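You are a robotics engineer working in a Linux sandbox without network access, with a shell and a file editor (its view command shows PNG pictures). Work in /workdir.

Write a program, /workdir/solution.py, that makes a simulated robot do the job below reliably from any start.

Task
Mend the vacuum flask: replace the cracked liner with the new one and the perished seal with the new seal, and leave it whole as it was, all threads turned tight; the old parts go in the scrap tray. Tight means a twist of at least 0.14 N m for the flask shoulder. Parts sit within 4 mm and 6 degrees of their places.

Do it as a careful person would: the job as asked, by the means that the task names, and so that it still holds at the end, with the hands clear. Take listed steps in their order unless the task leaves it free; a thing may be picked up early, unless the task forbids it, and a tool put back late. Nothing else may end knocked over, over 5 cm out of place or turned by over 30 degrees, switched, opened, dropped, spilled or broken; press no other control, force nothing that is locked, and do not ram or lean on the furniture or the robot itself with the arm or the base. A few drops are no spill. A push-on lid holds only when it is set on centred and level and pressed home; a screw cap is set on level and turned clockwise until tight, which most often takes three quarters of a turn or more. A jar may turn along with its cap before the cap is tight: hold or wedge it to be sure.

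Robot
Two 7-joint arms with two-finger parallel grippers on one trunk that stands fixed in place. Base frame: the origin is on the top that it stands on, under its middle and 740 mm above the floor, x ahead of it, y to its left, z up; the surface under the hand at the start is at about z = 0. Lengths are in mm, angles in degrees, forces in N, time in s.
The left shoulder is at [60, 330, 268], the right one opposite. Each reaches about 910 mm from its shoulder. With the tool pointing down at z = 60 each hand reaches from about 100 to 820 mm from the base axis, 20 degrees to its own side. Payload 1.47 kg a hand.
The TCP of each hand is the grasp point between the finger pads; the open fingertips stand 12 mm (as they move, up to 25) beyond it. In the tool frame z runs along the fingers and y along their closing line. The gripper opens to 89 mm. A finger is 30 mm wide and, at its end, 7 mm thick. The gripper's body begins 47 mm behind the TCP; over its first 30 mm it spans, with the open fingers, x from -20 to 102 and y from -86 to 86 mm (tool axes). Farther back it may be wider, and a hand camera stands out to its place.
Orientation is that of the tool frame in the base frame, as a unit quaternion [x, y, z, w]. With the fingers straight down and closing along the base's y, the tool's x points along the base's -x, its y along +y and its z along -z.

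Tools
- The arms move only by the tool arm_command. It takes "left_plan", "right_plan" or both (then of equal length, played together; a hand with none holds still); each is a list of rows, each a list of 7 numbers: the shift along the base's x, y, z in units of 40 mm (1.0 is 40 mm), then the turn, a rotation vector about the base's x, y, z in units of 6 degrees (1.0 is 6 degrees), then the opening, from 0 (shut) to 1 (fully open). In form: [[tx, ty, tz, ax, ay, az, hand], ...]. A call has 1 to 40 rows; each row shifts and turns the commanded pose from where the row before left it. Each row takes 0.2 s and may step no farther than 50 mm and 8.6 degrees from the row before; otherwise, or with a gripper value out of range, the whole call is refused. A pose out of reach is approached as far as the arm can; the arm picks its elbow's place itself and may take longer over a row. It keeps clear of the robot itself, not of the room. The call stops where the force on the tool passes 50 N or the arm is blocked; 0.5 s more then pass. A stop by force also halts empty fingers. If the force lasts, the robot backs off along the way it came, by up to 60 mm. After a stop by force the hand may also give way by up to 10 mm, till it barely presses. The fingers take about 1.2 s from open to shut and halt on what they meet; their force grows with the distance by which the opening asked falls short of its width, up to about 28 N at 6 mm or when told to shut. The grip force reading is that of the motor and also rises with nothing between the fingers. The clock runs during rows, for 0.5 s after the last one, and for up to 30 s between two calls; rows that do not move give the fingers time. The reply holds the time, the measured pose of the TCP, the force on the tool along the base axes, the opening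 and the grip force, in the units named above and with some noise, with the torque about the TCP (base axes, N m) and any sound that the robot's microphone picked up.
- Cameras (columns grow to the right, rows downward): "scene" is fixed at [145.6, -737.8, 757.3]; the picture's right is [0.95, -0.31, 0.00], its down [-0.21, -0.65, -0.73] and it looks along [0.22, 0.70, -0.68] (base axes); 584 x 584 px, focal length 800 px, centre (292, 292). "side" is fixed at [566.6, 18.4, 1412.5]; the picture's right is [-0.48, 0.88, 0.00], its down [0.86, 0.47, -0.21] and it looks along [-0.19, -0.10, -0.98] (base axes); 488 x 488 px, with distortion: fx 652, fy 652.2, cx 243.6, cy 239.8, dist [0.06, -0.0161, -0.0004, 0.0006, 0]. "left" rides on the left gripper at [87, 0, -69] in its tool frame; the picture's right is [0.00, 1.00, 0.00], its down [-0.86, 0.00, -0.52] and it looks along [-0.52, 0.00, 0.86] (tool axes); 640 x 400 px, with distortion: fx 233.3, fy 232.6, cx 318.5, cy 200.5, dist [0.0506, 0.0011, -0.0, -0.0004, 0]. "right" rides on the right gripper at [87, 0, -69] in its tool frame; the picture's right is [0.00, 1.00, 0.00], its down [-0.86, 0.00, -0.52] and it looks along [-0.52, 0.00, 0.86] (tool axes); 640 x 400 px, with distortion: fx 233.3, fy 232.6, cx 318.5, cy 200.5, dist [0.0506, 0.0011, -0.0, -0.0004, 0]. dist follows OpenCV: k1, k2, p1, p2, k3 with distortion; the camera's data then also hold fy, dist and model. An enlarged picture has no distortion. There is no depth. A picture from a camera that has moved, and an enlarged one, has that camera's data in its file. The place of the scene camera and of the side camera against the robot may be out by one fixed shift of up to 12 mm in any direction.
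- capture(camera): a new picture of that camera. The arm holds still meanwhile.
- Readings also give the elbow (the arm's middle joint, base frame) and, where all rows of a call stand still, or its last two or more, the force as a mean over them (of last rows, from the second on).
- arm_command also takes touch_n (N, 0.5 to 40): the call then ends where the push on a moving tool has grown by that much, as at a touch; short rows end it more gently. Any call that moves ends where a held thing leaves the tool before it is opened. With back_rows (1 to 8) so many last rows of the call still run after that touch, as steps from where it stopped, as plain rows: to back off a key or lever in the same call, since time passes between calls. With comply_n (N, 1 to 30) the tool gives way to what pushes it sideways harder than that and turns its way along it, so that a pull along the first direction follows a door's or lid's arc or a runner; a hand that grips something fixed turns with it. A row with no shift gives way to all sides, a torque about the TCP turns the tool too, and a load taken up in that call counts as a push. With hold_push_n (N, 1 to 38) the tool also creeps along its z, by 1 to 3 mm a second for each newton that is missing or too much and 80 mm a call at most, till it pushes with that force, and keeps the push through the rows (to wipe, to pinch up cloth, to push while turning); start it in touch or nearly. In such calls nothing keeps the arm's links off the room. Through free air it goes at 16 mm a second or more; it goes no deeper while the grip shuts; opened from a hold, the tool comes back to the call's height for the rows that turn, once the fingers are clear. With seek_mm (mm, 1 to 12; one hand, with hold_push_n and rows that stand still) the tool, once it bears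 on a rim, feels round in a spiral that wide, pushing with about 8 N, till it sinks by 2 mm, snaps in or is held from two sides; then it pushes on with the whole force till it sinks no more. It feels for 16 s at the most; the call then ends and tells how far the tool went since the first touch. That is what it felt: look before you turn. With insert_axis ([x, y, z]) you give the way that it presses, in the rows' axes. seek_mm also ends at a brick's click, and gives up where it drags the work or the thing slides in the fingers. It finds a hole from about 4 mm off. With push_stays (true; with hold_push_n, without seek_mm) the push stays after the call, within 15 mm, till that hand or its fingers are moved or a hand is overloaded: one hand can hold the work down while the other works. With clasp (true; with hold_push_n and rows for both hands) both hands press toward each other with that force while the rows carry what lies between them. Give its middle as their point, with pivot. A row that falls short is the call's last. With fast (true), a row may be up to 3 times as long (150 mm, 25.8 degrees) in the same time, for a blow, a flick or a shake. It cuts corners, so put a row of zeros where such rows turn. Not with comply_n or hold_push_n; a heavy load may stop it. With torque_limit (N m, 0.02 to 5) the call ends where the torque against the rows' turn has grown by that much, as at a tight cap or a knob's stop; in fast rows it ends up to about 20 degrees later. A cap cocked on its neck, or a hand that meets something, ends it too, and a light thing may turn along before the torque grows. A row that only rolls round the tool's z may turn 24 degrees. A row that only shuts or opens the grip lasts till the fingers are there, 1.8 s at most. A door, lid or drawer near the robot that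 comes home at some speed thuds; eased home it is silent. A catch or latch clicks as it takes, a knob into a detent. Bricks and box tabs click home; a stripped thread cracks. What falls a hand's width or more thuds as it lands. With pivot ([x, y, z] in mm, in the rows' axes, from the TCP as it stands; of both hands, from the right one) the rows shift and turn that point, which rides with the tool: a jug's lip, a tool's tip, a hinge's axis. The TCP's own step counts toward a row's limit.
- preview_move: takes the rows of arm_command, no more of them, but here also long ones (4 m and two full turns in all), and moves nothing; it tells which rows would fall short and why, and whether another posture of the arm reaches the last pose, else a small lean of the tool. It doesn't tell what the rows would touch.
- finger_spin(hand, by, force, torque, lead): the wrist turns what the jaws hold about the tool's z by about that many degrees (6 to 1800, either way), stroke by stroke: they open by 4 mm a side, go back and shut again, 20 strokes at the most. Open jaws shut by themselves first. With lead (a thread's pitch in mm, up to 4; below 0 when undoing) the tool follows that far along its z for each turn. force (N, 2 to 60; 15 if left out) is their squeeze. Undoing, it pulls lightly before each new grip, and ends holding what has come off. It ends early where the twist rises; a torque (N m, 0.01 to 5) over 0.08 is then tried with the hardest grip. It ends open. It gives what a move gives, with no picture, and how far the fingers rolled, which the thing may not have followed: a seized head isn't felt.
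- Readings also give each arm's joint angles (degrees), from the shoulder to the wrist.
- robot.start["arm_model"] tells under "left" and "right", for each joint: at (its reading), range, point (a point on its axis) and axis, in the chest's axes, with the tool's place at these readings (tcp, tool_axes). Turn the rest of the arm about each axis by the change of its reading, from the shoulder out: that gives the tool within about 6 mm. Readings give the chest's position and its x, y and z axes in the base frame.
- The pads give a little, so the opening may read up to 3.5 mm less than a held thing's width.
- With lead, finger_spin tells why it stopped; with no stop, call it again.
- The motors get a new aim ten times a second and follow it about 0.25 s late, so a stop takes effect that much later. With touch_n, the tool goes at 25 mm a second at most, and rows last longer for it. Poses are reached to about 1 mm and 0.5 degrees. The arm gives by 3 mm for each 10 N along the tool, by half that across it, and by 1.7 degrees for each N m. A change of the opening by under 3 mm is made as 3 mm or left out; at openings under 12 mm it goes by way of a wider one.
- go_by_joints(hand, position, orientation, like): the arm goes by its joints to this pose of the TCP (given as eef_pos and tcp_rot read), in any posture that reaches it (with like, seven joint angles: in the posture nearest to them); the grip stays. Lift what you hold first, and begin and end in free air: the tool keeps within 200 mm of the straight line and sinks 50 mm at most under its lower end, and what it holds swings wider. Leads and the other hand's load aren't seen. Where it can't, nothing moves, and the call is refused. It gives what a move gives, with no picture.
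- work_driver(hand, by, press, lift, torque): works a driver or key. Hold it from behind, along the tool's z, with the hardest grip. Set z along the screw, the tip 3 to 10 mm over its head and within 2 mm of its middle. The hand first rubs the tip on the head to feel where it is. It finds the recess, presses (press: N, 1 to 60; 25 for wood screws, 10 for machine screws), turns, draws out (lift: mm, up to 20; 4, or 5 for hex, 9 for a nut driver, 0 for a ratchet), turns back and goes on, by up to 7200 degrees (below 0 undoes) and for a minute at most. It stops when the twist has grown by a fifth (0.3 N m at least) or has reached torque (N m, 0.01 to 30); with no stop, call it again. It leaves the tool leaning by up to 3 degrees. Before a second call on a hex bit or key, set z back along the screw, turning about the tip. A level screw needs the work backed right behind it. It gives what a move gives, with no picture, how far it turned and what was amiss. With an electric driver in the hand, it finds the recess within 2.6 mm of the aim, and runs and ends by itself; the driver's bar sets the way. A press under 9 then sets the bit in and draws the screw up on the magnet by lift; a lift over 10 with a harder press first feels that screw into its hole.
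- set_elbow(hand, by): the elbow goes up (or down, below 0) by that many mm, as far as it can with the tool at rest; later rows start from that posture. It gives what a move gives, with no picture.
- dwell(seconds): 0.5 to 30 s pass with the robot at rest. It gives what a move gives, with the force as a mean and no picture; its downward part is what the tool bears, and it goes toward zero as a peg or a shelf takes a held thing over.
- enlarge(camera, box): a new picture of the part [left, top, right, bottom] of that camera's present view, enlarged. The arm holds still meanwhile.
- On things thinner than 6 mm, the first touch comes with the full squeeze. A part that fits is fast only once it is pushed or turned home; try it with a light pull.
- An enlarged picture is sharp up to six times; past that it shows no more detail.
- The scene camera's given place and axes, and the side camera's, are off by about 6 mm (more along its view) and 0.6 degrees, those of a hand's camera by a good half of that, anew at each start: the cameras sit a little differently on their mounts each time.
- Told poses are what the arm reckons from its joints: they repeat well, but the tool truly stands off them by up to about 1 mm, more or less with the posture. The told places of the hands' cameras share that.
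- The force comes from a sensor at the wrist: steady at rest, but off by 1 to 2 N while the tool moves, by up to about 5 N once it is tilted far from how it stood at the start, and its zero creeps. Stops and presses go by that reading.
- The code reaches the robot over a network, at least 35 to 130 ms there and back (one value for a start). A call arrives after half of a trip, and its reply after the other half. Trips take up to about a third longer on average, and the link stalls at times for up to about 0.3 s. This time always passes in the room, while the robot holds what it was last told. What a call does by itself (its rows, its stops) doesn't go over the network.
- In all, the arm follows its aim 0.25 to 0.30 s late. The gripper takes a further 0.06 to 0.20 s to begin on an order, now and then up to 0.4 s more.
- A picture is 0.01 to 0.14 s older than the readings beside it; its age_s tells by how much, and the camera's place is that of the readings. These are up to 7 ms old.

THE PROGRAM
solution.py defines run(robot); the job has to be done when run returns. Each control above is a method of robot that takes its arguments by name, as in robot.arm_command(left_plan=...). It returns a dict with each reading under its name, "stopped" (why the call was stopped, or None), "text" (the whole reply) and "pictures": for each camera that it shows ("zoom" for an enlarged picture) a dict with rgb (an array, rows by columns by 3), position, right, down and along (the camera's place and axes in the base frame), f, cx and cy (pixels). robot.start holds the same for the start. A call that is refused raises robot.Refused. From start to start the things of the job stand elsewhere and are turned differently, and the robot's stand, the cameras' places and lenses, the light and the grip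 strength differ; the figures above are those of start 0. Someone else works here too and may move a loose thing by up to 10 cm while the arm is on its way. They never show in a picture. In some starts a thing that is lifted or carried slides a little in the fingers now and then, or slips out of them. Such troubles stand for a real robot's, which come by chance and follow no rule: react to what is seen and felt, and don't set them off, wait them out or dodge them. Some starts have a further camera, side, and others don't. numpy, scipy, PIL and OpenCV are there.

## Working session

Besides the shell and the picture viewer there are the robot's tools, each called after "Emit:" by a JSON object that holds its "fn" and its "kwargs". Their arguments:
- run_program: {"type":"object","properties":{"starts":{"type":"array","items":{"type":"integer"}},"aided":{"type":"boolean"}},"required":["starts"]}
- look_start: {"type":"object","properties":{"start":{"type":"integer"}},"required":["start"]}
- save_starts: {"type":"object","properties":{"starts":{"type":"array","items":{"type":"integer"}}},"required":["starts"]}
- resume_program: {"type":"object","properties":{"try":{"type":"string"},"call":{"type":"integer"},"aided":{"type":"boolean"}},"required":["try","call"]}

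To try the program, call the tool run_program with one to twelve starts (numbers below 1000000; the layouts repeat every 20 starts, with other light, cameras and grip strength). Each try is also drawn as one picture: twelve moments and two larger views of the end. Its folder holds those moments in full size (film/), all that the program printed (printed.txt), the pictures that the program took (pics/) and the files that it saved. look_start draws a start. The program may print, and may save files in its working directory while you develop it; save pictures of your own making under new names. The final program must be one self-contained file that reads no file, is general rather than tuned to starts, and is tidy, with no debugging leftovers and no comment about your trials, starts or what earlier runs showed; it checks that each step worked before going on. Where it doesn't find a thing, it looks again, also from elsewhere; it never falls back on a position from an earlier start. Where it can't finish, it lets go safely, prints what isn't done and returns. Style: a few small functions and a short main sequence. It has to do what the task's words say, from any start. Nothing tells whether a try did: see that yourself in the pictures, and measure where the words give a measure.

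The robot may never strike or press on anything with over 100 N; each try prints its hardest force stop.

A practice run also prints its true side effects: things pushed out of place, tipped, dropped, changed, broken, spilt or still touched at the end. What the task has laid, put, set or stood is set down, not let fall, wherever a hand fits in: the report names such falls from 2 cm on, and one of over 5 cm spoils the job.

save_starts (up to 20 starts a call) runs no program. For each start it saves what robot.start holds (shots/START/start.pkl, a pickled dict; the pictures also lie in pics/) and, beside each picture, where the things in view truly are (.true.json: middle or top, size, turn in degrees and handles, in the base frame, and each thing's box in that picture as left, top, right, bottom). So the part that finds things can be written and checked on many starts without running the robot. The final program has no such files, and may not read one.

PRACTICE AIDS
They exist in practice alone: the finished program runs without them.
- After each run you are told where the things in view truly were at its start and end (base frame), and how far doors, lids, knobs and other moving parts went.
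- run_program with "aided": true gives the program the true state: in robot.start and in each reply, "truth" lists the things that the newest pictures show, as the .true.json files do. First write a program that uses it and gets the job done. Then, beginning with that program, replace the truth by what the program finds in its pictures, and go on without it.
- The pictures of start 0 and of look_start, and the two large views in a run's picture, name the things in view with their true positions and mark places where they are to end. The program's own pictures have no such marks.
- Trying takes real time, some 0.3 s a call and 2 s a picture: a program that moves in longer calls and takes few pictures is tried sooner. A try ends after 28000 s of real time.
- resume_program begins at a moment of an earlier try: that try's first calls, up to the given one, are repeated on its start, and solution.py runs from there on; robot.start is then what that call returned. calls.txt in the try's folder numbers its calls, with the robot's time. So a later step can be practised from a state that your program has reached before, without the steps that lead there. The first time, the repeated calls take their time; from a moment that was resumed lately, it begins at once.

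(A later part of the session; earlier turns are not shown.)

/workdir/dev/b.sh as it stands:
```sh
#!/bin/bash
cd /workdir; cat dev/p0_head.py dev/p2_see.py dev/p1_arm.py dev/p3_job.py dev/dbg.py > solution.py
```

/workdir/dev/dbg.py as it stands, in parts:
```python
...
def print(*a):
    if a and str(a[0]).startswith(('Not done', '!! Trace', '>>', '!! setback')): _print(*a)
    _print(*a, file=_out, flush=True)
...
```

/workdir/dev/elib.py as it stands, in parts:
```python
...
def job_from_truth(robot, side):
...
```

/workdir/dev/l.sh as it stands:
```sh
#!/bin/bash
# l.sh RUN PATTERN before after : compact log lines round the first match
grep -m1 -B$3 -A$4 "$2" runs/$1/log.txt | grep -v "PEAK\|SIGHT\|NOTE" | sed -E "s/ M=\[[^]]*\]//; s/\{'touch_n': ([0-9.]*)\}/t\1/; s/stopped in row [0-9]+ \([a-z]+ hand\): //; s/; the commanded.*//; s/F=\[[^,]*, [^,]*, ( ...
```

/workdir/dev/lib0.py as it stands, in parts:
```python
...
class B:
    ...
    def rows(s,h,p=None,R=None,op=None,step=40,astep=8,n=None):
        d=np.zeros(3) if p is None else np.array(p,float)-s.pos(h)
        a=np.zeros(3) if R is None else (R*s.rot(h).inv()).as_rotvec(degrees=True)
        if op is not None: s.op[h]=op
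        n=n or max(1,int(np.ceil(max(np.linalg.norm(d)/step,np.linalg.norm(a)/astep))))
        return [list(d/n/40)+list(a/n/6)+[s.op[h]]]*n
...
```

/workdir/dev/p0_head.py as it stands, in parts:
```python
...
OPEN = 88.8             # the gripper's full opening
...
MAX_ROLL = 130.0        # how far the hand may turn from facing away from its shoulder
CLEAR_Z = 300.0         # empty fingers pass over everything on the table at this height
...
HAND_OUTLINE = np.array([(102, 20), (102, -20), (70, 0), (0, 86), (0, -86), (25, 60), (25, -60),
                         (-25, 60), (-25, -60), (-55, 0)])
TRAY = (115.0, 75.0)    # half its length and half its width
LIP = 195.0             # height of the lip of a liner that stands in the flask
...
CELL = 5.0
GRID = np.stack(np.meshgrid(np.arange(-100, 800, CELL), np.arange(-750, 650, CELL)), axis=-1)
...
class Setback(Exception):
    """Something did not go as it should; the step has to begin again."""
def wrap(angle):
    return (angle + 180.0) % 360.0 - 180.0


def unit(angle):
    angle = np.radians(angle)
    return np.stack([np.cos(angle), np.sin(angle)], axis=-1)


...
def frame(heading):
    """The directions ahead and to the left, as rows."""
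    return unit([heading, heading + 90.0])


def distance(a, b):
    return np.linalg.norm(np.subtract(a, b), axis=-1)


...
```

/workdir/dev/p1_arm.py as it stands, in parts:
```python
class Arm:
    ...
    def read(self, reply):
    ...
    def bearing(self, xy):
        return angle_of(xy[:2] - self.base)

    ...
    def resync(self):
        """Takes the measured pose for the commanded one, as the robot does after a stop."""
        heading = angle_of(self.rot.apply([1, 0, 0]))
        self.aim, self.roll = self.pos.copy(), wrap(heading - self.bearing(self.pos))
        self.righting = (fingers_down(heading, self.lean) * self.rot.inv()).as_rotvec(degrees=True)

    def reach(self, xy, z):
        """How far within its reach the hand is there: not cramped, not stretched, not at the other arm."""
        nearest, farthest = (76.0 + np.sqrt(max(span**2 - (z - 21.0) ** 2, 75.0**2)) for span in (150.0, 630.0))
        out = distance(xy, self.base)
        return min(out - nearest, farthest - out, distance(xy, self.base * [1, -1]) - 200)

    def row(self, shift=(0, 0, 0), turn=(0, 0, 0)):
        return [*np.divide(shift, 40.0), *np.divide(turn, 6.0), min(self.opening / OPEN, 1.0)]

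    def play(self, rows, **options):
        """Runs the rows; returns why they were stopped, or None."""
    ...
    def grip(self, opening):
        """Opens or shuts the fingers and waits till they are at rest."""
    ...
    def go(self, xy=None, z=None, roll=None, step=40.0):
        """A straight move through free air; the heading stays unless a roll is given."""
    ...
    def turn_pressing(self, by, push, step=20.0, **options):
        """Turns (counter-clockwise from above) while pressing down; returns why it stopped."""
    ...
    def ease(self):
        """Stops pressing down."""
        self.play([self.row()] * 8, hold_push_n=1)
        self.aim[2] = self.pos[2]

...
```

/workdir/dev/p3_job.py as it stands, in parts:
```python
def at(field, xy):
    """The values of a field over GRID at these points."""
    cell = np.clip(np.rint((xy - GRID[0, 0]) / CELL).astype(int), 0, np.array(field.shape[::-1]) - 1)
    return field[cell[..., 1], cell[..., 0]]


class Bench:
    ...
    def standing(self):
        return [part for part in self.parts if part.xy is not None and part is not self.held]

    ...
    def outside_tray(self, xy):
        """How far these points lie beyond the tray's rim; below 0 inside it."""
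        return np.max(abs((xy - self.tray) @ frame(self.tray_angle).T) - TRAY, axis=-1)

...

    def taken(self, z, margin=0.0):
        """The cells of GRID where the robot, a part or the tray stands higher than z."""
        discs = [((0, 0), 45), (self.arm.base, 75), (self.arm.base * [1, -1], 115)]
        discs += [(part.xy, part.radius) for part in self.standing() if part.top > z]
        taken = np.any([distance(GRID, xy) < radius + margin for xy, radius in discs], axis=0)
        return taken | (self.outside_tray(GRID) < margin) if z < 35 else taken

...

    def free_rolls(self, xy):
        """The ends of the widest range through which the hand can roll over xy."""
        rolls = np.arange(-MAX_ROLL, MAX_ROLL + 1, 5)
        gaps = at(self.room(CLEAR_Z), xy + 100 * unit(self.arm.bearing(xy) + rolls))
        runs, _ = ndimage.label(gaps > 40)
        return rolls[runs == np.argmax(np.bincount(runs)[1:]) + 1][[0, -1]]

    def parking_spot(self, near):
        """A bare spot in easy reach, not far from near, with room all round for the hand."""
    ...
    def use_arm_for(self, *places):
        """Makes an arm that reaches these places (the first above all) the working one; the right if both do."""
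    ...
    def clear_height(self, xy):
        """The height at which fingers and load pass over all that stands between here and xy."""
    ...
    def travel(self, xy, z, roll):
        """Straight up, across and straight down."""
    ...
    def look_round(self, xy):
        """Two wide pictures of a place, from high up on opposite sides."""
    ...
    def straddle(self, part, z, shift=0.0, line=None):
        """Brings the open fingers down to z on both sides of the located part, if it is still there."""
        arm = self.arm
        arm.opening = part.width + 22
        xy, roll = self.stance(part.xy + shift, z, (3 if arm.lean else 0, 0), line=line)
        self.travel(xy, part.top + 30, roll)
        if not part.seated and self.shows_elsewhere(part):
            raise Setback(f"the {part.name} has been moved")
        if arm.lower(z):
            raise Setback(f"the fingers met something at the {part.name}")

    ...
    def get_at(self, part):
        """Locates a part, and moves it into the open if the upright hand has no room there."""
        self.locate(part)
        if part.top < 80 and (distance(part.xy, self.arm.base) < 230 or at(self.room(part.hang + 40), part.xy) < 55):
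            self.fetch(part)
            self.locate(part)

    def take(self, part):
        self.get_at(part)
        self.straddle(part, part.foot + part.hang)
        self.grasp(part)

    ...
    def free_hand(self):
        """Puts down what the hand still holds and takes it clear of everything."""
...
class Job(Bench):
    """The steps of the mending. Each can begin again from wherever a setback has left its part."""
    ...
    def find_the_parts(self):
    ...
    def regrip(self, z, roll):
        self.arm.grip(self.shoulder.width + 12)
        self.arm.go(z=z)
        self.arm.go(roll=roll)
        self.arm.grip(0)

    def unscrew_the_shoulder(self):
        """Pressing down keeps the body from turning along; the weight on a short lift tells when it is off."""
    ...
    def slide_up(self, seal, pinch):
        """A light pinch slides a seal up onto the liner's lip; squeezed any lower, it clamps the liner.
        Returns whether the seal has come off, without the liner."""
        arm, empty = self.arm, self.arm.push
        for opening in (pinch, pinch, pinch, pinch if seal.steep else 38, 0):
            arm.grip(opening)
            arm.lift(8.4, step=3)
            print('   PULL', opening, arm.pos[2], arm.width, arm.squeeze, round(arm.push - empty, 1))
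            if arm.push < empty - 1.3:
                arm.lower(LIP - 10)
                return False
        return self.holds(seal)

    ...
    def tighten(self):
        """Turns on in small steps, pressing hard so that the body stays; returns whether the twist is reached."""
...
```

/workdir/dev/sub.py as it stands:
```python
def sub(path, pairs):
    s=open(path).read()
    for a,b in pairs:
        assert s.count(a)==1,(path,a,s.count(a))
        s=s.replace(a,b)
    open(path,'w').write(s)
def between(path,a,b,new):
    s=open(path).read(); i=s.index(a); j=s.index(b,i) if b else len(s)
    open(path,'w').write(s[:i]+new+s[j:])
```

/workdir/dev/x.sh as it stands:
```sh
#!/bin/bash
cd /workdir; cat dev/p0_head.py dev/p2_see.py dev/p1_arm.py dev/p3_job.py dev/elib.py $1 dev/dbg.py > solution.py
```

```bash
cd /workdir && W=150 dev/l.sh 061_start6 "setback clear the right" 22 45 | cut -c1-150
```

```text
649 r 9  p=[459.4,163.8,300.9] h=120 F0.1 w=64.4 g=0.0 j=[50,37,1,54,-1,90,-69]
650 r enlarge locate:new seal
651 r 16  p=[322.6,238.9,300.4] h=0 F0.2 w=64.4 g=0.1 j=[74,34,-15,59,9,88,61]
652 r enlarge locate:new seal
LOCATED new seal [412.05,240.91] err [-1.  -0.1] cam [-2.13,-2.36,0.03,-0.28]
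653 r 3  p=[323.9,254.0,300.0] h=-10 F0.2 w=64.4 g=0.0 j=[74,39,-16,50,10,91,72]
654 r enlarge locate:new seal
655 r 17  p=[458.4,165.0,300.2] h=120 F0.1 w=64.4 g=0.1 j=[51,36,1,54,-1,89,-68]
656 r enlarge locate:new seal
LOCATED new seal [412.19,241.05] err [-0.8  0.1] cam [-2.14,-2.36,0.03,-0.27]
657 r 7  p=[418.4,226.2,298.9] h=161 F0.1 w=64.4 g=0.0 j=[56,56,7,21,-6,104,-103]
658 r 4  p=[418.6,225.9,299.3] h=161 F0.16 w=64.4 g=0.0 j=[56,56,7,21,-6,104,-103]
!! setback clear the right hand was held up on its way (None)
659 r 1  p=[418.6,225.9,299.3] h=161 F0.15 w=64.4 g=0.1 j=[56,56,7,21,-6,104,-103]
660 r 3  p=[418.6,225.9,299.2] h=161 F0.15 w=80.4 g=0.0 j=[56,56,7,21,-6,104,-103]
661 r 3  p=[418.6,225.9,300.4] h=161 F0.1 w=80.4 g=0.0 j=[56,55,7,21,-6,104,-103]
662 r 6  p=[459.3,164.9,299.1] h=120 F0.0 w=80.4 g=0.0 j=[54,37,-6,54,4,90,-71]
663 r enlarge locate:new seal
664 r 16  p=[322.4,238.9,299.8] h=0 F0.1 w=80.4 g=0.0 j=[78,35,-22,59,12,88,59]
665 r enlarge locate:new seal
LOCATED new seal [412.11,241.08] err [-0.9  0.1] cam [-2.14,-2.36,0.03,-0.28]
STEP trial 2.5
666 r 13  p=[339.5,-200.8,429.5] h=25 F0.3 w=80.4 g=0.1 j=[75,-37,-30,110,-18,102,22]
667 r go_by_joints  p=[340.3,-199.7,429.8] h=25 F0.1 w=80.4 g=0.1 j=[25,-29,0,110,0,98,0]
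668 r go_by_joints  p=[419.9,-330.7,740.1] h=-0 F0.0 w=80.4 g=0.2 j=[1,-12,-1,51,0,101,0]
669 l go_by_joints  p=[339.5,200.2,429.7] h=-25 F0.5 w=52.0 g=0.1 j=[9,-30,10,111,5,98,-6]
670 l 8  p=[165.9,79.2,299.1] h=30 F0.1 w=52.0 g=0.0 j=[6,-59,38,138,31,94,60]
671 l enlarge locate:new liner
672 l 23  p=[317.9,164.8,300.0] h=-150 F0.5 w=52.0 g=0.0 j=[45,-35,-10,136,-5,79,-112]
673 l go_by_joints  p=[318.4,164.0,299.6] h=-150 F0.6 w=52.0 g=0.1 j=[29,-34,3,136,2,78,-119]
674 l enlarge locate:new liner
LOCATED new liner [241.42,120.21] err [ 0.4 -0.8] cam [-2.02,0.32,0.03,-0.05]
675 l 24  p=[242.3,120.3,299.7] h=40 F0.4 w=58.0 g=0.1 j=[-14,-59,39,137,32,94,51]
676 l go_by_joints  p=[241.3,120.4,299.1] h=40 F0.2 w=58.0 g=0.0 j=[7,-48,28,139,21,86,66]
677 l 4  p=[241.3,120.2,225.3] h=40 F0.4 w=58.0 g=0.1 j=[9,-48,33,150,25,74,65]
678 l 6 t3.0 p=[241.6,120.2,201.0] h=40 F0.2 w=58.0 g=0.1 j=[9,-47,35,153,26,70,65]
679 l 3  p=[241.6,120.3,201.0] h=40 F0.29 w=36.0 g=16.3 j=[9,-47,35,153,26,70,65]
680 l enlarge :new liner
681 l 3  p=[241.6,120.2,201.0] h=40 F0.24 w=57.6 g=0.0 j=[9,-47,35,153,26,70,65]
682 l enlarge :new liner
GAUGE new liner 40 0.94 [-0.72,0.78]
683 l 5  p=[241.6,120.7,300.6] h=40 F0.2 w=57.6 g=0.1 j=[8,-48,28,138,21,86,66]
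684 l 12  p=[240.7,120.4,300.2] h=-50 F0.4 w=57.6 g=0.0 j=[32,-41,12,139,8,82,-10]
685 l go_by_joints  p=[240.5,120.6,300.4] h=-50 F0.3 w=57.6 g=0.0 j=[8,-48,28,138,20,86,-24]
686 l 4  p=[241.3,121.0,224.4] h=-50 F0.7 w=57.6 g=0.1 j=[10,-47,32,150,24,74,-24]
687 l 6 t3.0 p=[241.4,121.3,200.6] h=-50 F0.4 w=57.6 g=0.0 j=[10,-46,34,153,26,70,-25]
688 l 3  p=[241.2,121.1,200.5] h=-50 F0.51 w=36.0 g=15.8 j=[10,-46,34,153,26,70,-25]
689 l enlarge :new liner
690 l 3  p=[241.3,121.1,200.5] h=-50 F0.41 w=57.6 g=0.0 j=[10,-46,34,153,26,70,-25]
691 l enlarge :new liner
```

```bash
cd /workdir && grep -n "T new seal\|STEP\|setback\|PULL" runs/061_start6/log.txt | sed -n '18,60p' | cut -c1-130; W=150 dev/l.sh 061_start6 "the fingers met something" 12 2
```

```text
366:   SIGHT new seal [380.01, -74.96] [0.0, 0.0]
370:   SIGHT new seal [380.08, -75.2] [0.0, 0.0]
397:      T new seal [380.0, -75.0, 20.0] yaw 19.0 tilt 0 [14.0, 26.0]
407:      T new seal [242.0, 121.0, 202.0] yaw 69.0 tilt 0 [196.0, 208.0]
413:      T new seal [241.0, 121.0, 199.0] yaw 68.0 tilt 1 [193.0, 206.0]
419:      T new seal [242.0, 121.0, 195.0] yaw 68.0 tilt 10 [185.0, 205.0]
423:      T new seal [242.0, 120.0, 192.0] yaw 66.0 tilt 0 [186.0, 198.0]
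434:   SIGHT new seal [241.32, 119.79] [0.28, 0.08]
439:   SIGHT new seal [241.81, 119.87] [0.23, 0.05]
444:   SIGHT new seal [241.76, 119.85] [0.22, 0.05]
448:   SIGHT new seal [241.51, 119.89] [0.25, 0.07]
456:   PULL 42.0 197.2 43.6 3.5 0.1
460:   PULL 42.0 205.4 42.0 0.7 0.4
463:   PULL 42.0 214.3 42.0 0.0 0.2
467:   PULL 38 222.7 36.8 1.7 0.3
470:   PULL 0 230.8 20.8 27.8 0.1
481:STEP trial 0
487:      T new seal [190.0, -80.0, 6.0] yaw 16.0 tilt 0 [0.0, 12.0]
521:   SIGHT new seal [189.67, -80.33] [0.0, 0.0]
526:   SIGHT new seal [189.53, -80.03] [0.0, 0.0]
553:      T new seal [189.0, -80.0, 21.0] yaw 15.0 tilt 0 [15.0, 27.0]
563:      T new seal [242.0, 121.0, 202.0] yaw -35.0 tilt 0 [196.0, 208.0]
568:      T new seal [242.0, 121.0, 199.0] yaw -35.0 tilt 1 [193.0, 206.0]
574:      T new seal [243.0, 122.0, 201.0] yaw -36.0 tilt 7 [192.0, 210.0]
578:      T new seal [244.0, 123.0, 196.0] yaw -35.0 tilt 20 [182.0, 210.0]
589:   SIGHT new seal [242.87, 121.92] [1.16, 1.19]
593:   SIGHT new seal [243.0, 122.04] [1.11, 1.14]
598:   SIGHT new seal [243.02, 122.03] [1.11, 1.15]
602:   SIGHT new seal [242.89, 122.2] [1.09, 1.11]
610:   PULL 42.0 197.0 42.0 0.6 0.0
613:   PULL 42.0 205.4 42.4 0.2 -0.1
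616:   PULL 42.0 213.7 42.0 0.7 -0.1
619:   PULL 38 222.1 38.8 0.6 -0.2
622:   PULL 0 231.0 21.2 24.4 -0.1
633:STEP trial 0
640:      T new seal [156.0, -64.0, 6.0] yaw -73.0 tilt 0 [0.0, 12.0]
674:   SIGHT new seal [154.87, -64.66] [0.0, 0.0]
679:   SIGHT new seal [155.12, -64.74] [0.0, 0.0]
706:      T new seal [155.0, -65.0, 20.0] yaw -71.0 tilt 0 [14.0, 26.0]
726:      T new seal [242.0, 120.0, 202.0] yaw -100.0 tilt 0 [196.0, 208.0]
731:      T new seal [242.0, 120.0, 199.0] yaw -99.0 tilt 0 [193.0, 206.0]
737:      T new seal [242.0, 122.0, 200.0] yaw -95.0 tilt 2 [193.0, 207.0]
741:      T new seal [242.0, 123.0, 196.0] yaw -94.0 tilt 15 [184.0, 207.0]
LOCATED new seal [413.48,240.85] err [ 0.5 -0.1] cam [-1.94,0.42,0.35,0.33]
701 l 21  p=[412.9,241.9,300.3] h=50 F0.2 w=65.6 g=0.1 j=[-5,-23,16,127,6,76,58]
702 l 10  p=[413.7,241.5,48.1] h=50 F13.8 w=68.8 g=6.2 j=[-5,2,20,150,-3,29,67]
703 l 4  p=[412.7,241.2,42.8] h=50 F7.2 w=68.4 g=3.3 j=[-6,2,19,151,-2,28,66]
704 l capture straddle:new seal
T tray [344.0,341.0,4.0] 90.0
T cracked liner [306.0,346.0,97.0] yaw -30.0 tilt 0 [4.0,189.0]
T perished seal [396.0,346.0,10.0] yaw 6.0 tilt 0 [4.0,16.0]
T scrap tray [344.0,341.0,18.0] yaw -90.0 tilt 0 [0.0,35.0]
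THERE new seal 1.0 0.61
705 l 5 t3.0 p=[413.6,240.1,40.9] h=50 F2.7 w=67.6 g=0.0 j=[-5,3,19,151,-3,27,66] STOP the force on the tool changed by as much as was asked
!! setback place the fingers met something at the new seal
706 l 1  p=[413.1,240.4,40.1] h=50 F2.97 w=68.0 g=0.8 j=[-5,3,19,151,-2,27,66]
707 l 3  p=[413.3,240.3,40.3] h=50 F2.35 w=85.2 g=0.2 j=[-5,3,19,151,-2,27,66]
```

```bash
cd /workdir && cat > dev/e19.py <<'EOF'


def run(robot):
    job = job_from_truth(robot, 'right'); arm = job.arm; arm.opening = 0
    def yaw(label):
        robot.capture(camera='scene'); print('>>', label, 'h', round(arm.heading), 'body', robot.T['flask body']['yaw'], 'sh', robot.T['flask shoulder']['yaw'], robot.T['flask shoulder']['centre'], 'M', arm.twist, 'F', arm.push, arm.pos)
    yaw('start'); first = arm.roll
    arm.turn_pressing(36, 32, step=2); yaw('first')
    z = 198; turned = 36
    for stroke in range(3):
        b = arm.roll
        s = arm.turn_pressing(130 - arm.roll, 6, step=16, torque_limit=0.08); turned += arm.roll - b; yaw(f'turn {turned:.0f} {bool(s)}')
        if s: break
        arm.ease(); job.regrip(z + turned * 3 / 360, first); yaw('regrip')
    for stroke in range(3):
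        s = arm.turn_pressing(-130 - arm.roll, 6, step=12, torque_limit=0.08); yaw(f'back {bool(s)}')
        if s and job.tighten(): break
        arm.ease(); job.regrip(arm.aim[2], 130)
    yaw('tight'); arm.ease(); job.regrip(arm.aim[2], 100)
    arm.go(roll=40); yaw('turned'); arm.grip(80); arm.go(z=320)
EOF
dev/x.sh dev/e19.py
```

```text
(no output)
```

Emit:
{"fn": "resume_program", "kwargs": {"try": "061_start3", "call": 50, "aided": true}}

```text
start 3: the program ran to its end; ended at 233 s after 60 calls; force stops 0; side effects: none; picture: runs/063_start3/film.png
truly, at the start (base frame, mm): flask body middle [324.0, -156.0, 68.0], turned -90.0 degrees; new liner middle [389.0, -311.0, 96.0], turned -119.0 degrees; new seal middle [534.0, -229.0, 6.0], turned 177.0 degrees; flask cover middle [324.0, -131.0, 207.0], turned -90.0 degrees; flask shoulder middle [324.0, -131.0, 166.0], turned -90.0 degrees; scrap tray top [383.0, 150.0, 4.0], turned 90.0 degrees; liner carton middle [389.0, -311.0, 25.0], turned -119.0 degrees; flask leaflet middle [630.0, 102.0, 133.0], turned -94.0 degrees; scrap tray middle [383.0, 150.0, 18.0], turned -90.0 degrees
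truly, at the end (base frame, mm): flask body middle [326.0, -156.0, 68.0], turned -86.0 degrees; new liner middle [389.0, -311.0, 96.0], turned -119.0 degrees; new seal middle [534.0, -229.0, 6.0], turned 177.0 degrees; pouring ring middle [324.0, -130.0, 213.0], turned 110.0 degrees; cork stopper middle [325.0, -131.0, 209.0], turned 110.0 degrees; flask cover middle [155.0, -5.0, 36.0], turned -10.0 degrees; flask shoulder middle [325.0, -130.0, 168.0], turned 111.0 degrees; scrap tray top [383.0, 150.0, 4.0], turned 90.0 degrees; liner carton middle [389.0, -311.0, 25.0], turned -119.0 degrees; scrap tray middle [383.0, 150.0, 18.0], turned -90.0 degrees; flask leaflet middle [630.0, 102.0, 133.0], turned -94.0 degrees
>> start h -93 body -90.0 sh -90.0 [324.0, -131.0, 166.0] M 0.0 F 0.13 [ 324.4 -129.7  197.7]
>> first h -57 body -83.0 sh -54.0 [329.0, -128.0, 166.0] M -0.06 F 32.1 [ 328.6 -126.4  194.2]
>> turn 260 False h 167 body -75.0 sh 171.0 [323.0, -127.0, 169.0] M -0.02 F 7.1 [ 325.2 -126.9  196.6]
>> regrip h -93 body -75.0 sh 171.0 [323.0, -129.0, 168.0] M 0.0 F 0.24 [ 323.6 -129.4  199.6]
>> turn 520 False h 167 body -72.0 sh 71.0 [325.0, -129.0, 170.0] M -0.05 F 5.6 [ 324.6 -128.8  202. ]
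>> regrip h -93 body -72.0 sh 71.0 [324.0, -129.0, 170.0] M 0.0 F 0.23 [ 324.7 -129.5  202.4]
>> turn 780 False h 167 body -71.0 sh -29.0 [325.0, -130.0, 172.0] M -0.02 F 5.7 [ 324.6 -129.1  204.2]
>> regrip h -93 body -71.0 sh -29.0 [324.0, -130.0, 172.0] M -0.01 F 0.18 [ 324.5 -129.9  204.5]
>> back False h -93 body -71.0 sh -29.0 [325.0, -129.0, 172.0] M 0.0 F 5.9 [ 325.  -129.5  204.5]
>> back False h -93 body -71.0 sh 71.0 [325.0, -129.0, 170.0] M 0.01 F 5.5 [ 324.8 -129.3  202.2]
>> back False h -93 body -72.0 sh 171.0 [325.0, -129.0, 168.0] M 0.0 F 5.5 [ 324.8 -129.2  199.5]
>> tight h 167 body -72.0 sh 171.0 [325.0, -130.0, 168.0] M -0.01 F 0.07 [ 324.  -129.1  199.2]
>> turned h 77 body -86.0 sh 111.0 [325.0, -130.0, 168.0] M -0.02 F -1.3 [ 324.6 -129.9  199.1]
```

```bash
cd /workdir && cat > dev/e19.py <<'EOF'


def run(robot):
    job = job_from_truth(robot, 'right'); arm = job.arm; arm.opening = 0
    arm.go(roll=arm.roll + 60); arm.grip(80); arm.go(z=320); robot.capture(camera='scene')
EOF
dev/x.sh dev/e19.py
```

```text
(no output)
```

Emit:
{"fn": "resume_program", "kwargs": {"try": "061_start3", "call": 50, "aided": true}}

```text
start 3: the program ran to its end; ended at 109 s after 6 calls; force stops 0; side effects: none; picture: runs/064_start3/film.png
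truly, at the start (base frame, mm): flask body middle [324.0, -156.0, 68.0], turned -90.0 degrees; new liner middle [389.0, -311.0, 96.0], turned -119.0 degrees; new seal middle [534.0, -229.0, 6.0], turned 177.0 degrees; flask cover middle [324.0, -131.0, 207.0], turned -90.0 degrees; flask shoulder middle [324.0, -131.0, 166.0], turned -90.0 degrees; scrap tray top [383.0, 150.0, 4.0], turned 90.0 degrees; liner carton middle [389.0, -311.0, 25.0], turned -119.0 degrees; flask leaflet middle [630.0, 102.0, 133.0], turned -94.0 degrees; scrap tray middle [383.0, 150.0, 18.0], turned -90.0 degrees
truly, at the end (base frame, mm): flask body middle [346.0, -142.0, 68.0], turned -30.0 degrees; new liner middle [389.0, -311.0, 96.0], turned -119.0 degrees; new seal middle [534.0, -229.0, 6.0], turned 177.0 degrees; pouring ring middle [324.0, -130.0, 211.0], turned -30.0 degrees; cork stopper middle [324.0, -130.0, 207.0], turned -30.0 degrees; flask cover middle [155.0, -5.0, 36.0], turned -10.0 degrees; flask shoulder middle [324.0, -130.0, 166.0], turned -30.0 degrees; scrap tray top [383.0, 150.0, 4.0], turned 90.0 degrees; liner carton middle [389.0, -311.0, 25.0], turned -119.0 degrees; scrap tray middle [383.0, 150.0, 18.0], turned -90.0 degrees; flask leaflet middle [630.0, 102.0, 133.0], turned -94.0 degrees
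```

```bash
cd /workdir && cat > /tmp/ed2.py <<'EOF'
import sys; sys.path.insert(0,'dev')
from sub import *
between('dev/p3_job.py','    def taken(self','    def free_rolls','''    def taken(self, z, margin=0.0, but=()):
        """The cells of GRID where the robot, a part or the tray stands higher than z."""
        discs = [((0, 0), 45), (self.arm.base, 75), (self.arm.base * [1, -1], 115)]
        discs += [(part.xy, part.radius) for part in self.standing() if part.top > z and part not in but]
        taken = np.any([distance(GRID, xy) < radius + margin for xy, radius in discs], axis=0)
        outside = self.outside_tray(GRID)
        return taken | (outside < margin) & (z < 35) & ((outside > -8) | (z <= 0))

    def room(self, z, but=()):
        """For each cell of GRID, the distance to the nearest thing that stands higher than z; below 0 inside it."""
        taken = self.taken(z, but=but) | self.clutter & (z < 260)
        return (ndimage.distance_transform_edt(~taken) - ndimage.distance_transform_edt(taken)) * CELL

    def stance(self, xy, z, offset=(0, 0), toward=None, line=None):
        """A place and roll with room for the hand and its point at offset over xy.
        As far as it can, the hand heads toward one angle, or either way along a line."""
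        arm, options = self.arm, []
        slant = np.sin(np.radians(arm.lean))
        body, between = HAND_OUTLINE + [80 * slant, 0], [part for part in self.standing() if distance(part.xy, xy) < 15]
        levels = ((self.room(z + 40), body), (self.room(z + 40 - 100 * slant), body[:2]),
                  (self.room(z - 15, but=between), FINGER_CORNERS * [1, arm.opening / 2 + 10]))
        for heading in range(0, 360, 10):
            tcp = xy - offset @ frame(heading)
            roll, wrist = wrap(heading - arm.bearing(tcp)), tcp + 245 * slant * unit(heading)
            if abs(wrap(heading - arm.bearing(wrist))) <= MAX_ROLL - 10 and min(arm.reach(wrist, z), arm.reach(wrist, CLEAR_Z)) > 0:
                gap = min(at(room, tcp + corners @ frame(heading)).min() for room, corners in levels)
                turn = abs(roll if toward is None else wrap(heading - toward))
                askew = 0 if line is None else abs(wrap(2 * (heading - line))) / 2
                options.append((np.interp(gap, [-100, 10, 30, 50], [-3300, 0, 80, 100]) - 0.1 * turn - 3 * askew, tcp, roll))
        if not options:
            raise Setback(f"the {arm.side} arm does not reach {np.round(xy)}")
        return max(options, key=lambda option: option[0])[1:]

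''')
sub('dev/p0_head.py',[("TRAY = (115.0","FINGER_CORNERS = np.array([(12, 1), (12, -1), (-12, 1), (-12, -1)])\nTRAY = (115.0")])
sub('dev/p3_job.py',[("self.travel(xy, part.top + 30, roll)","self.travel(xy, max(part.top + 30, 65), roll)"),
("at(self.room(part.hang + 40), part.xy) < 55)","at(self.room(part.hang - 15, but=[part]), part.xy) < 55)"),
('''        for opening in (pinch, pinch, pinch, pinch if seal.steep else 38, 0):
            arm.grip(opening)
''','''        for opening in (pinch, pinch, pinch, pinch if seal.steep else 38, 0):
            if opening == 0 and seal.steep:
                arm.go(seal.xy - 1.6 * seal.cant, step=2)
            arm.grip(opening)
'''),
])
EOF
python3 /tmp/ed2.py && cat > dev/e20.py <<'EOF'


rng = np.random.default_rng()
def drop(job, part, goal):
    arm = job.arm; robot = arm.robot
    z = job.clear_height(goal); u = rng.uniform(0.1, 1.6)
    if u < 1:
        n = max(int((z - arm.aim[2]) * u / 25), 1); rows = [arm.row((0, 0, 25))] * n; step = (0, 0, 25)
    else:
        arm.go(z=z, step=25); d = goal - arm.aim[:2]; n = max(int(np.linalg.norm(d) * (u - 1) / 0.7 / 40), 1); step = (*(40 * d / np.linalg.norm(d)), 0); rows = [arm.row(step)] * n
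    arm.opening = OPEN
    arm.play(rows[:-1] + [arm.row(step)] * 2 + [arm.row()] * 12); arm.resync(); at_ = arm.pos.copy()
    job.held = None; part.xy = None
    arm.go(z=max(400, arm.aim[2]))
    for c in ('scene', arm.side): robot.capture(camera=c)
    job.look_round(at_[:2]); t = robot.T[part.name]
    print('>> drop', part.name, 'from', np.round(at_ - [0, 0, part.hang]).tolist(), 'to', t['centre'], 'tilt', t['tilt'], 'seen', part.name in robot.now)
    part.xy, part.foot = np.array(t['centre'][:2]), 0
def run(robot):
    job, troubles = Job(robot), (Setback, robot.Refused)
    job.find_the_parts()
    def cover():
        job.use_arm_for(job.cover.xy); job.take(job.cover); drop(job, job.cover, job.parking_spot(job.body.xy))
    def ring():
        job.use_arm_for(job.new_seal.xy); job.take(job.new_seal); drop(job, job.new_seal, job.body.xy)
    def shoulder():
        job.set_aside = lambda: drop(job, job.shoulder, job.parking_spot(job.body.xy)); job.confirm = lambda p: None
        job.unscrew_the_shoulder(); del job.set_aside, job.confirm
    def old():
        job.use_arm_for(job.old_liner.xy, job.tray); job.take(job.old_liner); drop(job, job.old_liner, job.tray)
    def new():
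        job.use_arm_for(job.new_liner.xy, job.body.xy); job.take(job.new_liner); drop(job, job.new_liner, job.body.xy)
    for step in (ring, cover, shoulder, job.scrap_the_seal, old, new):
        try: step()
        except troubles as e: print('>> failed', step.__name__, e); job.free_hand()
EOF
dev/x.sh dev/e20.py
```

```text
(no output)
```

Emit:
{"fn": "run_program", "kwargs": {"starts": [20,21,23,25,26,27,28,30,32,36], "aided": true}}

```text
start 20: the program ran to its end; ended at 336 s after 173 calls; force stops 0; side effects: new seal on the floor; picture: runs/065_start20/film.png
truly, at the start (base frame, mm): flask body middle [357.0, -154.0, 68.0], turned -68.0 degrees; new liner middle [419.0, -347.0, 96.0], turned -122.0 degrees; new seal middle [169.0, -246.0, 6.0], turned 30.0 degrees; flask cover middle [348.0, -131.0, 207.0], turned -68.0 degrees; flask shoulder middle [348.0, -131.0, 166.0], turned -68.0 degrees; scrap tray top [383.0, 150.0, 4.0], turned 90.0 degrees; liner carton middle [419.0, -347.0, 25.0], turned -122.0 degrees
truly, at the end (base frame, mm): flask body middle [365.0, -150.0, 68.0], turned -53.0 degrees; new liner middle [438.0, -374.0, 97.0], turned -138.0 degrees; new seal middle [-1323.0, 456.0, -734.0], turned 62.0 degrees; pouring ring middle [350.0, -130.0, 217.0], turned -47.0 degrees; cork stopper middle [350.0, -130.0, 213.0], turned -48.0 degrees; flask cover middle [512.0, -5.0, 29.0], turned -84.0 degrees; flask shoulder middle [350.0, -130.0, 172.0], turned -47.0 degrees; scrap tray top [383.0, 150.0, 4.0], turned 90.0 degrees; liner carton middle [446.0, -349.0, 25.0], turned -150.0 degrees
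>> drop new seal from [239.0, -55.0, 274.0] to [-1323.0, 456.0, -734.0] tilt 180 seen True
>> drop flask cover from [182.0, -15.0, 266.0] to [512.0, -5.0, 29.0] tilt 90 seen True
>> drop flask shoulder from [349.0, -130.0, 197.0] to [350.0, -130.0, 172.0] tilt 0 seen True
>> failed scrap_the_seal the perished seal was not found
>> failed old the cracked liner was not found
>> drop new liner from [392.0, -270.0, 228.0] to [438.0, -374.0, 97.0] tilt 29 seen True

start 21: the program ran to its end; ended at 219 s after 116 calls; force stops 0; side effects: none; picture: runs/065_start21/film.png
truly, at the start (base frame, mm): flask body middle [233.0, -90.0, 68.0], turned -86.0 degrees; new liner middle [427.0, -298.0, 96.0], turned -123.0 degrees; new seal middle [451.0, -11.0, 6.0], turned 118.0 degrees; flask cover middle [231.0, -64.0, 207.0], turned -86.0 degrees; flask shoulder middle [231.0, -64.0, 166.0], turned -86.0 degrees; scrap tray top [383.0, 250.0, 4.0], turned 90.0 degrees; scrap tray middle [383.0, 250.0, 18.0], turned -90.0 degrees; flask leaflet middle [642.0, 250.0, 133.0], turned -98.0 degrees; liner carton middle [427.0, -298.0, 25.0], turned -123.0 degrees
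truly, at the end (base frame, mm): flask body middle [233.0, -90.0, 68.0], turned -86.0 degrees; new liner middle [325.0, -174.0, 93.0], turned -128.0 degrees; new seal middle [452.0, -9.0, 6.0], turned 95.0 degrees; flask cover middle [231.0, -65.0, 207.0], turned -86.0 degrees; flask shoulder middle [231.0, -65.0, 166.0], turned -86.0 degrees; scrap tray top [383.0, 250.0, 4.0], turned 90.0 degrees
>> drop new seal from [449.0, -10.0, 141.0] to [452.0, -9.0, 6.0] tilt 0 seen True
>> drop flask cover from [230.0, -65.0, 236.0] to [231.0, -65.0, 207.0] tilt 0 seen True
>> failed shoulder the flask shoulder was not found
>> failed scrap_the_seal the perished seal was not found
>> failed old the cracked liner was not found
>> drop new liner from [296.0, -144.0, 267.0] to [325.0, -174.0, 93.0] tilt 0 seen True

start 23: the program ran to its end; ended at 210 s after 115 calls; force stops 0; side effects: none; picture: runs/065_start23/film.png
truly, at the start (base frame, mm): flask body middle [324.0, -156.0, 68.0], turned -90.0 degrees; new liner middle [389.0, -311.0, 96.0], turned -119.0 degrees; new seal middle [534.0, -229.0, 6.0], turned 177.0 degrees; flask cover middle [324.0, -131.0, 207.0], turned -90.0 degrees; flask shoulder middle [324.0, -131.0, 166.0], turned -90.0 degrees; scrap tray top [383.0, 150.0, 4.0], turned 90.0 degrees; scrap tray middle [383.0, 150.0, 18.0], turned -90.0 degrees; liner carton middle [389.0, -311.0, 25.0], turned -119.0 degrees; flask leaflet middle [630.0, 102.0, 133.0], turned -94.0 degrees
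truly, at the end (base frame, mm): flask body middle [319.0, -153.0, 68.0], turned -97.0 degrees; new liner middle [511.0, -242.0, 38.0], turned -68.0 degrees; new seal middle [354.0, 34.0, 6.0], turned 25.0 degrees; flask cover middle [321.0, -127.0, 207.0], turned -98.0 degrees; flask shoulder middle [322.0, -128.0, 166.0], turned -97.0 degrees; scrap tray top [383.0, 151.0, 4.0], turned 90.0 degrees
>> drop new seal from [461.0, -195.0, 275.0] to [354.0, 34.0, 6.0] tilt 0 seen True
>> drop flask cover from [324.0, -130.0, 236.0] to [324.0, -130.0, 207.0] tilt 0 seen True
>> failed shoulder the flask shoulder was not found
>> failed scrap_the_seal the perished seal was not found
>> failed old the cracked liner was not found
>> drop new liner from [349.0, -197.0, 266.0] to [511.0, -242.0, 38.0] tilt 90 seen True

start 25: the program ran to its end; ended at 215 s after 124 calls; force stops 0; side effects: none; picture: runs/065_start25/film.png
truly, at the start (base frame, mm): flask body middle [118.0, -40.0, 68.0], turned -96.0 degrees; new liner middle [255.0, -245.0, 96.0], turned -117.0 degrees; new seal middle [370.0, -31.0, 6.0], turned -67.0 degrees; flask cover middle [121.0, -15.0, 207.0], turned -96.0 degrees; flask shoulder middle [121.0, -15.0, 166.0], turned -96.0 degrees; scrap tray top [283.0, 250.0, 4.0], turned 90.0 degrees; scrap tray middle [283.0, 250.0, 18.0], turned -90.0 degrees; flask leaflet middle [543.0, 111.0, 133.0], turned -95.0 degrees
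truly, at the end (base frame, mm): flask body middle [117.0, -40.0, 68.0], turned -98.0 degrees; new liner middle [27.0, -157.0, 39.0], turned -106.0 degrees; new seal middle [239.0, 140.0, 6.0], turned -38.0 degrees; flask cover middle [121.0, -15.0, 207.0], turned -99.0 degrees; flask shoulder middle [121.0, -14.0, 166.0], turned -98.0 degrees; scrap tray top [283.0, 250.0, 4.0], turned 90.0 degrees
>> drop new seal from [171.0, -16.0, 275.0] to [239.0, 140.0, 6.0] tilt 180 seen True
>> drop flask cover from [121.0, -15.0, 261.0] to [121.0, -16.0, 207.0] tilt 0 seen True
>> failed shoulder the flask shoulder was not found
>> failed scrap_the_seal the perished seal was not found
>> failed old the left hand was held up on its way (None)
>> drop new liner from [128.0, -149.0, 266.0] to [27.0, -157.0, 39.0] tilt 90 seen True

start 26: the program ran to its end; ended at 219 s after 116 calls; force stops 0; side effects: none; picture: runs/065_start26/film.png
truly, at the start (base frame, mm): flask body middle [232.0, 93.0, 68.0], turned -106.0 degrees; new liner middle [332.0, -186.0, 96.0], turned -92.0 degrees; new seal middle [325.0, -58.0, 6.0], turned 18.0 degrees; flask cover middle [239.0, 117.0, 207.0], turned -106.0 degrees; flask shoulder middle [239.0, 117.0, 166.0], turned -106.0 degrees; scrap tray top [333.0, 350.0, 4.0], turned 90.0 degrees; flask leaflet middle [598.0, 313.0, 133.0], turned -98.0 degrees; scrap tray middle [333.0, 350.0, 18.0], turned -90.0 degrees
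truly, at the end (base frame, mm): flask body middle [232.0, 93.0, 68.0], turned -106.0 degrees; new liner middle [343.0, -189.0, 98.0], turned -97.0 degrees; new seal middle [315.0, -51.0, 6.0], turned 13.0 degrees; flask cover middle [239.0, 118.0, 207.0], turned -106.0 degrees; flask shoulder middle [239.0, 117.0, 166.0], turned -106.0 degrees; scrap tray top [333.0, 350.0, 4.0], turned 90.0 degrees; liner carton middle [331.0, -180.0, 25.0], turned -90.0 degrees
>> drop new seal from [326.0, -59.0, 241.0] to [315.0, -51.0, 6.0] tilt 0 seen True
>> drop flask cover from [240.0, 117.0, 236.0] to [239.0, 118.0, 207.0] tilt 0 seen True
>> failed shoulder the flask shoulder was not found
>> failed scrap_the_seal the perished seal was not found
>> failed old the cracked liner was not found
>> drop new liner from [333.0, -187.0, 269.0] to [343.0, -189.0, 98.0] tilt 15 seen True

start 27: the program ran to its end; ended at 300 s after 148 calls; force stops 0; side effects: none; picture: runs/065_start27/film.png
truly, at the start (base frame, mm): flask body middle [258.0, -64.0, 68.0], turned -69.0 degrees; new liner middle [497.0, -381.0, 96.0], turned -103.0 degrees; new seal middle [424.0, -229.0, 6.0], turned 75.0 degrees; flask cover middle [249.0, -40.0, 207.0], turned -69.0 degrees; flask shoulder middle [249.0, -40.0, 166.0], turned -69.0 degrees; scrap tray top [383.0, 150.0, 4.0], turned 90.0 degrees; scrap tray middle [383.0, 150.0, 18.0], turned -90.0 degrees
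truly, at the end (base frame, mm): flask body middle [269.0, -55.0, 68.0], turned -46.0 degrees; new liner middle [499.0, -381.0, 96.0], turned -104.0 degrees; new seal middle [323.0, -106.0, 6.0], turned 35.0 degrees; pouring ring middle [250.0, -38.0, 225.0], turned -43.0 degrees; cork stopper middle [250.0, -37.0, 221.0], turned -41.0 degrees; flask cover middle [470.0, 28.0, 29.0], turned -87.0 degrees; flask shoulder middle [248.0, -40.0, 180.0], turned -43.0 degrees; scrap tray top [383.0, 150.0, 4.0], turned 90.0 degrees; liner carton middle [497.0, -381.0, 25.0], turned -103.0 degrees
>> drop new seal from [315.0, -112.0, 275.0] to [323.0, -106.0, 6.0] tilt 0 seen True
>> drop flask cover from [362.0, -204.0, 266.0] to [470.0, 28.0, 29.0] tilt 90 seen True
>> drop flask shoulder from [251.0, -37.0, 227.0] to [248.0, -40.0, 180.0] tilt 3 seen True
>> failed scrap_the_seal the perished seal was not found
>> failed old the cracked liner was not found
>> drop new liner from [498.0, -380.0, 94.0] to [499.0, -381.0, 96.0] tilt 0 seen True

start 28: the program ran to its end; ended at 212 s after 112 calls; force stops 0; side effects: none; picture: runs/065_start28/film.png
truly, at the start (base frame, mm): flask body middle [356.0, 4.0, 68.0], turned -145.0 degrees; new liner middle [368.0, -280.0, 96.0], turned -68.0 degrees; new seal middle [426.0, -170.0, 6.0], turned -54.0 degrees; flask cover middle [377.0, 18.0, 207.0], turned -145.0 degrees; flask shoulder middle [377.0, 18.0, 166.0], turned -145.0 degrees; scrap tray top [383.0, 250.0, 4.0], turned 90.0 degrees
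truly, at the end (base frame, mm): flask body middle [356.0, 4.0, 68.0], turned -145.0 degrees; new liner middle [367.0, -280.0, 96.0], turned -64.0 degrees; new seal middle [425.0, -167.0, 6.0], turned -55.0 degrees; flask cover middle [376.0, 18.0, 207.0], turned -144.0 degrees; flask shoulder middle [377.0, 18.0, 166.0], turned -145.0 degrees; scrap tray top [383.0, 250.0, 4.0], turned 90.0 degrees; liner carton middle [368.0, -279.0, 25.0], turned -68.0 degrees
>> drop new seal from [426.0, -169.0, 266.0] to [425.0, -167.0, 6.0] tilt 0 seen True
>> drop flask cover from [377.0, 19.0, 236.0] to [376.0, 18.0, 207.0] tilt 0 seen True
>> failed shoulder the flask shoulder was not found
>> failed scrap_the_seal the perished seal was not found
>> failed old the cracked liner was not found
>> drop new liner from [368.0, -279.0, 170.0] to [367.0, -280.0, 96.0] tilt 0 seen True

start 30: the program ran to its end; ended at 222 s after 117 calls; force stops 0; side effects: none; picture: runs/065_start30/film.png
truly, at the start (base frame, mm): flask body middle [315.0, 77.0, 68.0], turned -48.0 degrees; new liner middle [474.0, -163.0, 96.0], turned -120.0 degrees; new seal middle [476.0, 110.0, 6.0], turned -42.0 degrees; flask cover middle [298.0, 96.0, 207.0], turned -48.0 degrees; flask shoulder middle [298.0, 96.0, 166.0], turned -48.0 degrees; scrap tray top [383.0, 350.0, 4.0], turned 90.0 degrees
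truly, at the end (base frame, mm): flask body middle [315.0, 77.0, 68.0], turned -48.0 degrees; new liner middle [291.0, -21.0, 39.0], turned -126.0 degrees; new seal middle [469.0, 148.0, 6.0], turned -145.0 degrees; flask cover middle [298.0, 96.0, 207.0], turned -49.0 degrees; flask shoulder middle [298.0, 96.0, 166.0], turned -48.0 degrees; scrap tray top [383.0, 350.0, 4.0], turned 90.0 degrees
>> drop new seal from [396.0, 101.0, 274.0] to [469.0, 148.0, 6.0] tilt 180 seen True
>> drop flask cover from [298.0, 95.0, 236.0] to [298.0, 96.0, 207.0] tilt 0 seen True
>> failed shoulder the flask shoulder was not found
>> failed scrap_the_seal the perished seal was not found
>> failed old the cracked liner was not found
>> drop new liner from [406.0, -64.0, 266.0] to [291.0, -21.0, 39.0] tilt 90 seen True

start 32: the program ran to its end; ended at 294 s after 142 calls; force stops 0; side effects: none; picture: runs/065_start32/film.png
truly, at the start (base frame, mm): flask body middle [349.0, -80.0, 68.0], turned -110.0 degrees; new liner middle [530.0, -273.0, 96.0], turned -89.0 degrees; new seal middle [374.0, -228.0, 6.0], turned 31.0 degrees; flask cover middle [357.0, -56.0, 207.0], turned -110.0 degrees; flask shoulder middle [357.0, -56.0, 166.0], turned -110.0 degrees; scrap tray top [383.0, 250.0, 4.0], turned 90.0 degrees
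truly, at the end (base frame, mm): flask body middle [356.0, -81.0, 68.0], turned -97.0 degrees; new liner middle [539.0, -281.0, 96.0], turned -96.0 degrees; new seal middle [369.0, -135.0, 22.0], turned 112.0 degrees; pouring ring middle [374.0, -57.0, 235.0], turned -88.0 degrees; cork stopper middle [374.0, -56.0, 231.0], turned -86.0 degrees; flask cover middle [198.0, 39.0, 36.0], turned -106.0 degrees; flask shoulder middle [363.0, -56.0, 192.0], turned -90.0 degrees; cracked liner middle [359.0, -56.0, 103.0], turned -97.0 degrees; scrap tray top [383.0, 250.0, 4.0], turned 90.0 degrees; liner carton middle [541.0, -282.0, 25.0], turned -89.0 degrees
>> drop new seal from [365.0, -149.0, 275.0] to [363.0, -133.0, 21.0] tilt 90 seen True
>> drop flask cover from [184.0, 44.0, 266.0] to [198.0, 39.0, 36.0] tilt 0 seen True
>> drop flask shoulder from [437.0, -72.0, 228.0] to [363.0, -56.0, 192.0] tilt 14 seen True
>> failed scrap_the_seal the perished seal was not found
>> failed old the cracked liner was not found
>> drop new liner from [478.0, -211.0, 228.0] to [539.0, -281.0, 96.0] tilt 0 seen True

start 36: the program ran to its end; ended at 367 s after 178 calls; force stops 0; side effects: none; picture: runs/065_start36/film.png
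truly, at the start (base frame, mm): flask body middle [303.0, -57.0, 68.0], turned -105.0 degrees; new liner middle [546.0, -155.0, 96.0], turned -89.0 degrees; new seal middle [408.0, -263.0, 6.0], turned -164.0 degrees; flask cover middle [309.0, -33.0, 207.0], turned -105.0 degrees; flask shoulder middle [309.0, -33.0, 166.0], turned -105.0 degrees; scrap tray top [383.0, 250.0, 4.0], turned 90.0 degrees; liner carton middle [546.0, -155.0, 25.0], turned -89.0 degrees
truly, at the end (base frame, mm): flask body middle [313.0, -57.0, 68.0], turned -87.0 degrees; new liner middle [545.0, -155.0, 96.0], turned -87.0 degrees; new seal middle [99.0, -449.0, 21.0], turned -109.0 degrees; pouring ring middle [416.0, -379.0, 22.0], turned -155.0 degrees; cork stopper middle [416.0, -382.0, 19.0], turned -148.0 degrees; flask cover middle [496.0, -539.0, 29.0], turned 39.0 degrees; flask shoulder middle [342.0, -167.0, 37.0], turned -149.0 degrees; cracked liner middle [312.0, -30.0, 103.0], turned -89.0 degrees; perished seal middle [435.0, 254.0, 10.0], turned -79.0 degrees; scrap tray top [383.0, 250.0, 4.0], turned 90.0 degrees; liner carton middle [546.0, -155.0, 25.0], turned -89.0 degrees
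>> drop new seal from [376.0, -190.0, 275.0] to [99.0, -449.0, 21.0] tilt 90 seen True
>> drop flask cover from [350.0, -146.0, 265.0] to [496.0, -539.0, 29.0] tilt 90 seen True
>> drop flask shoulder from [338.0, -107.0, 228.0] to [342.0, -167.0, 37.0] tilt 107 seen True
>> drop cracked liner from [312.0, -30.0, 75.0] to [312.0, -30.0, 103.0] tilt 0 seen True
>> drop new liner from [546.0, -155.0, 69.0] to [545.0, -155.0, 96.0] tilt 0 seen True
```

```bash
cd /workdir; dev/b.sh; cat > dev/end.py <<'EOF'
import sys,re,ast
for d in sys.argv[1:]:
    t=open(d+'/log.txt').read()
    print(d[5:], 'setbacks', t.count('!! setback'), 'Not done' in t, re.findall(r'CANT (\S+)',t), re.findall(r'PRESS (\w+ \w+ \S+)',t), re.findall(r'TIGHT \S+ (\S+)',t)[-1:])
EOF
```

```text
(no output)
```

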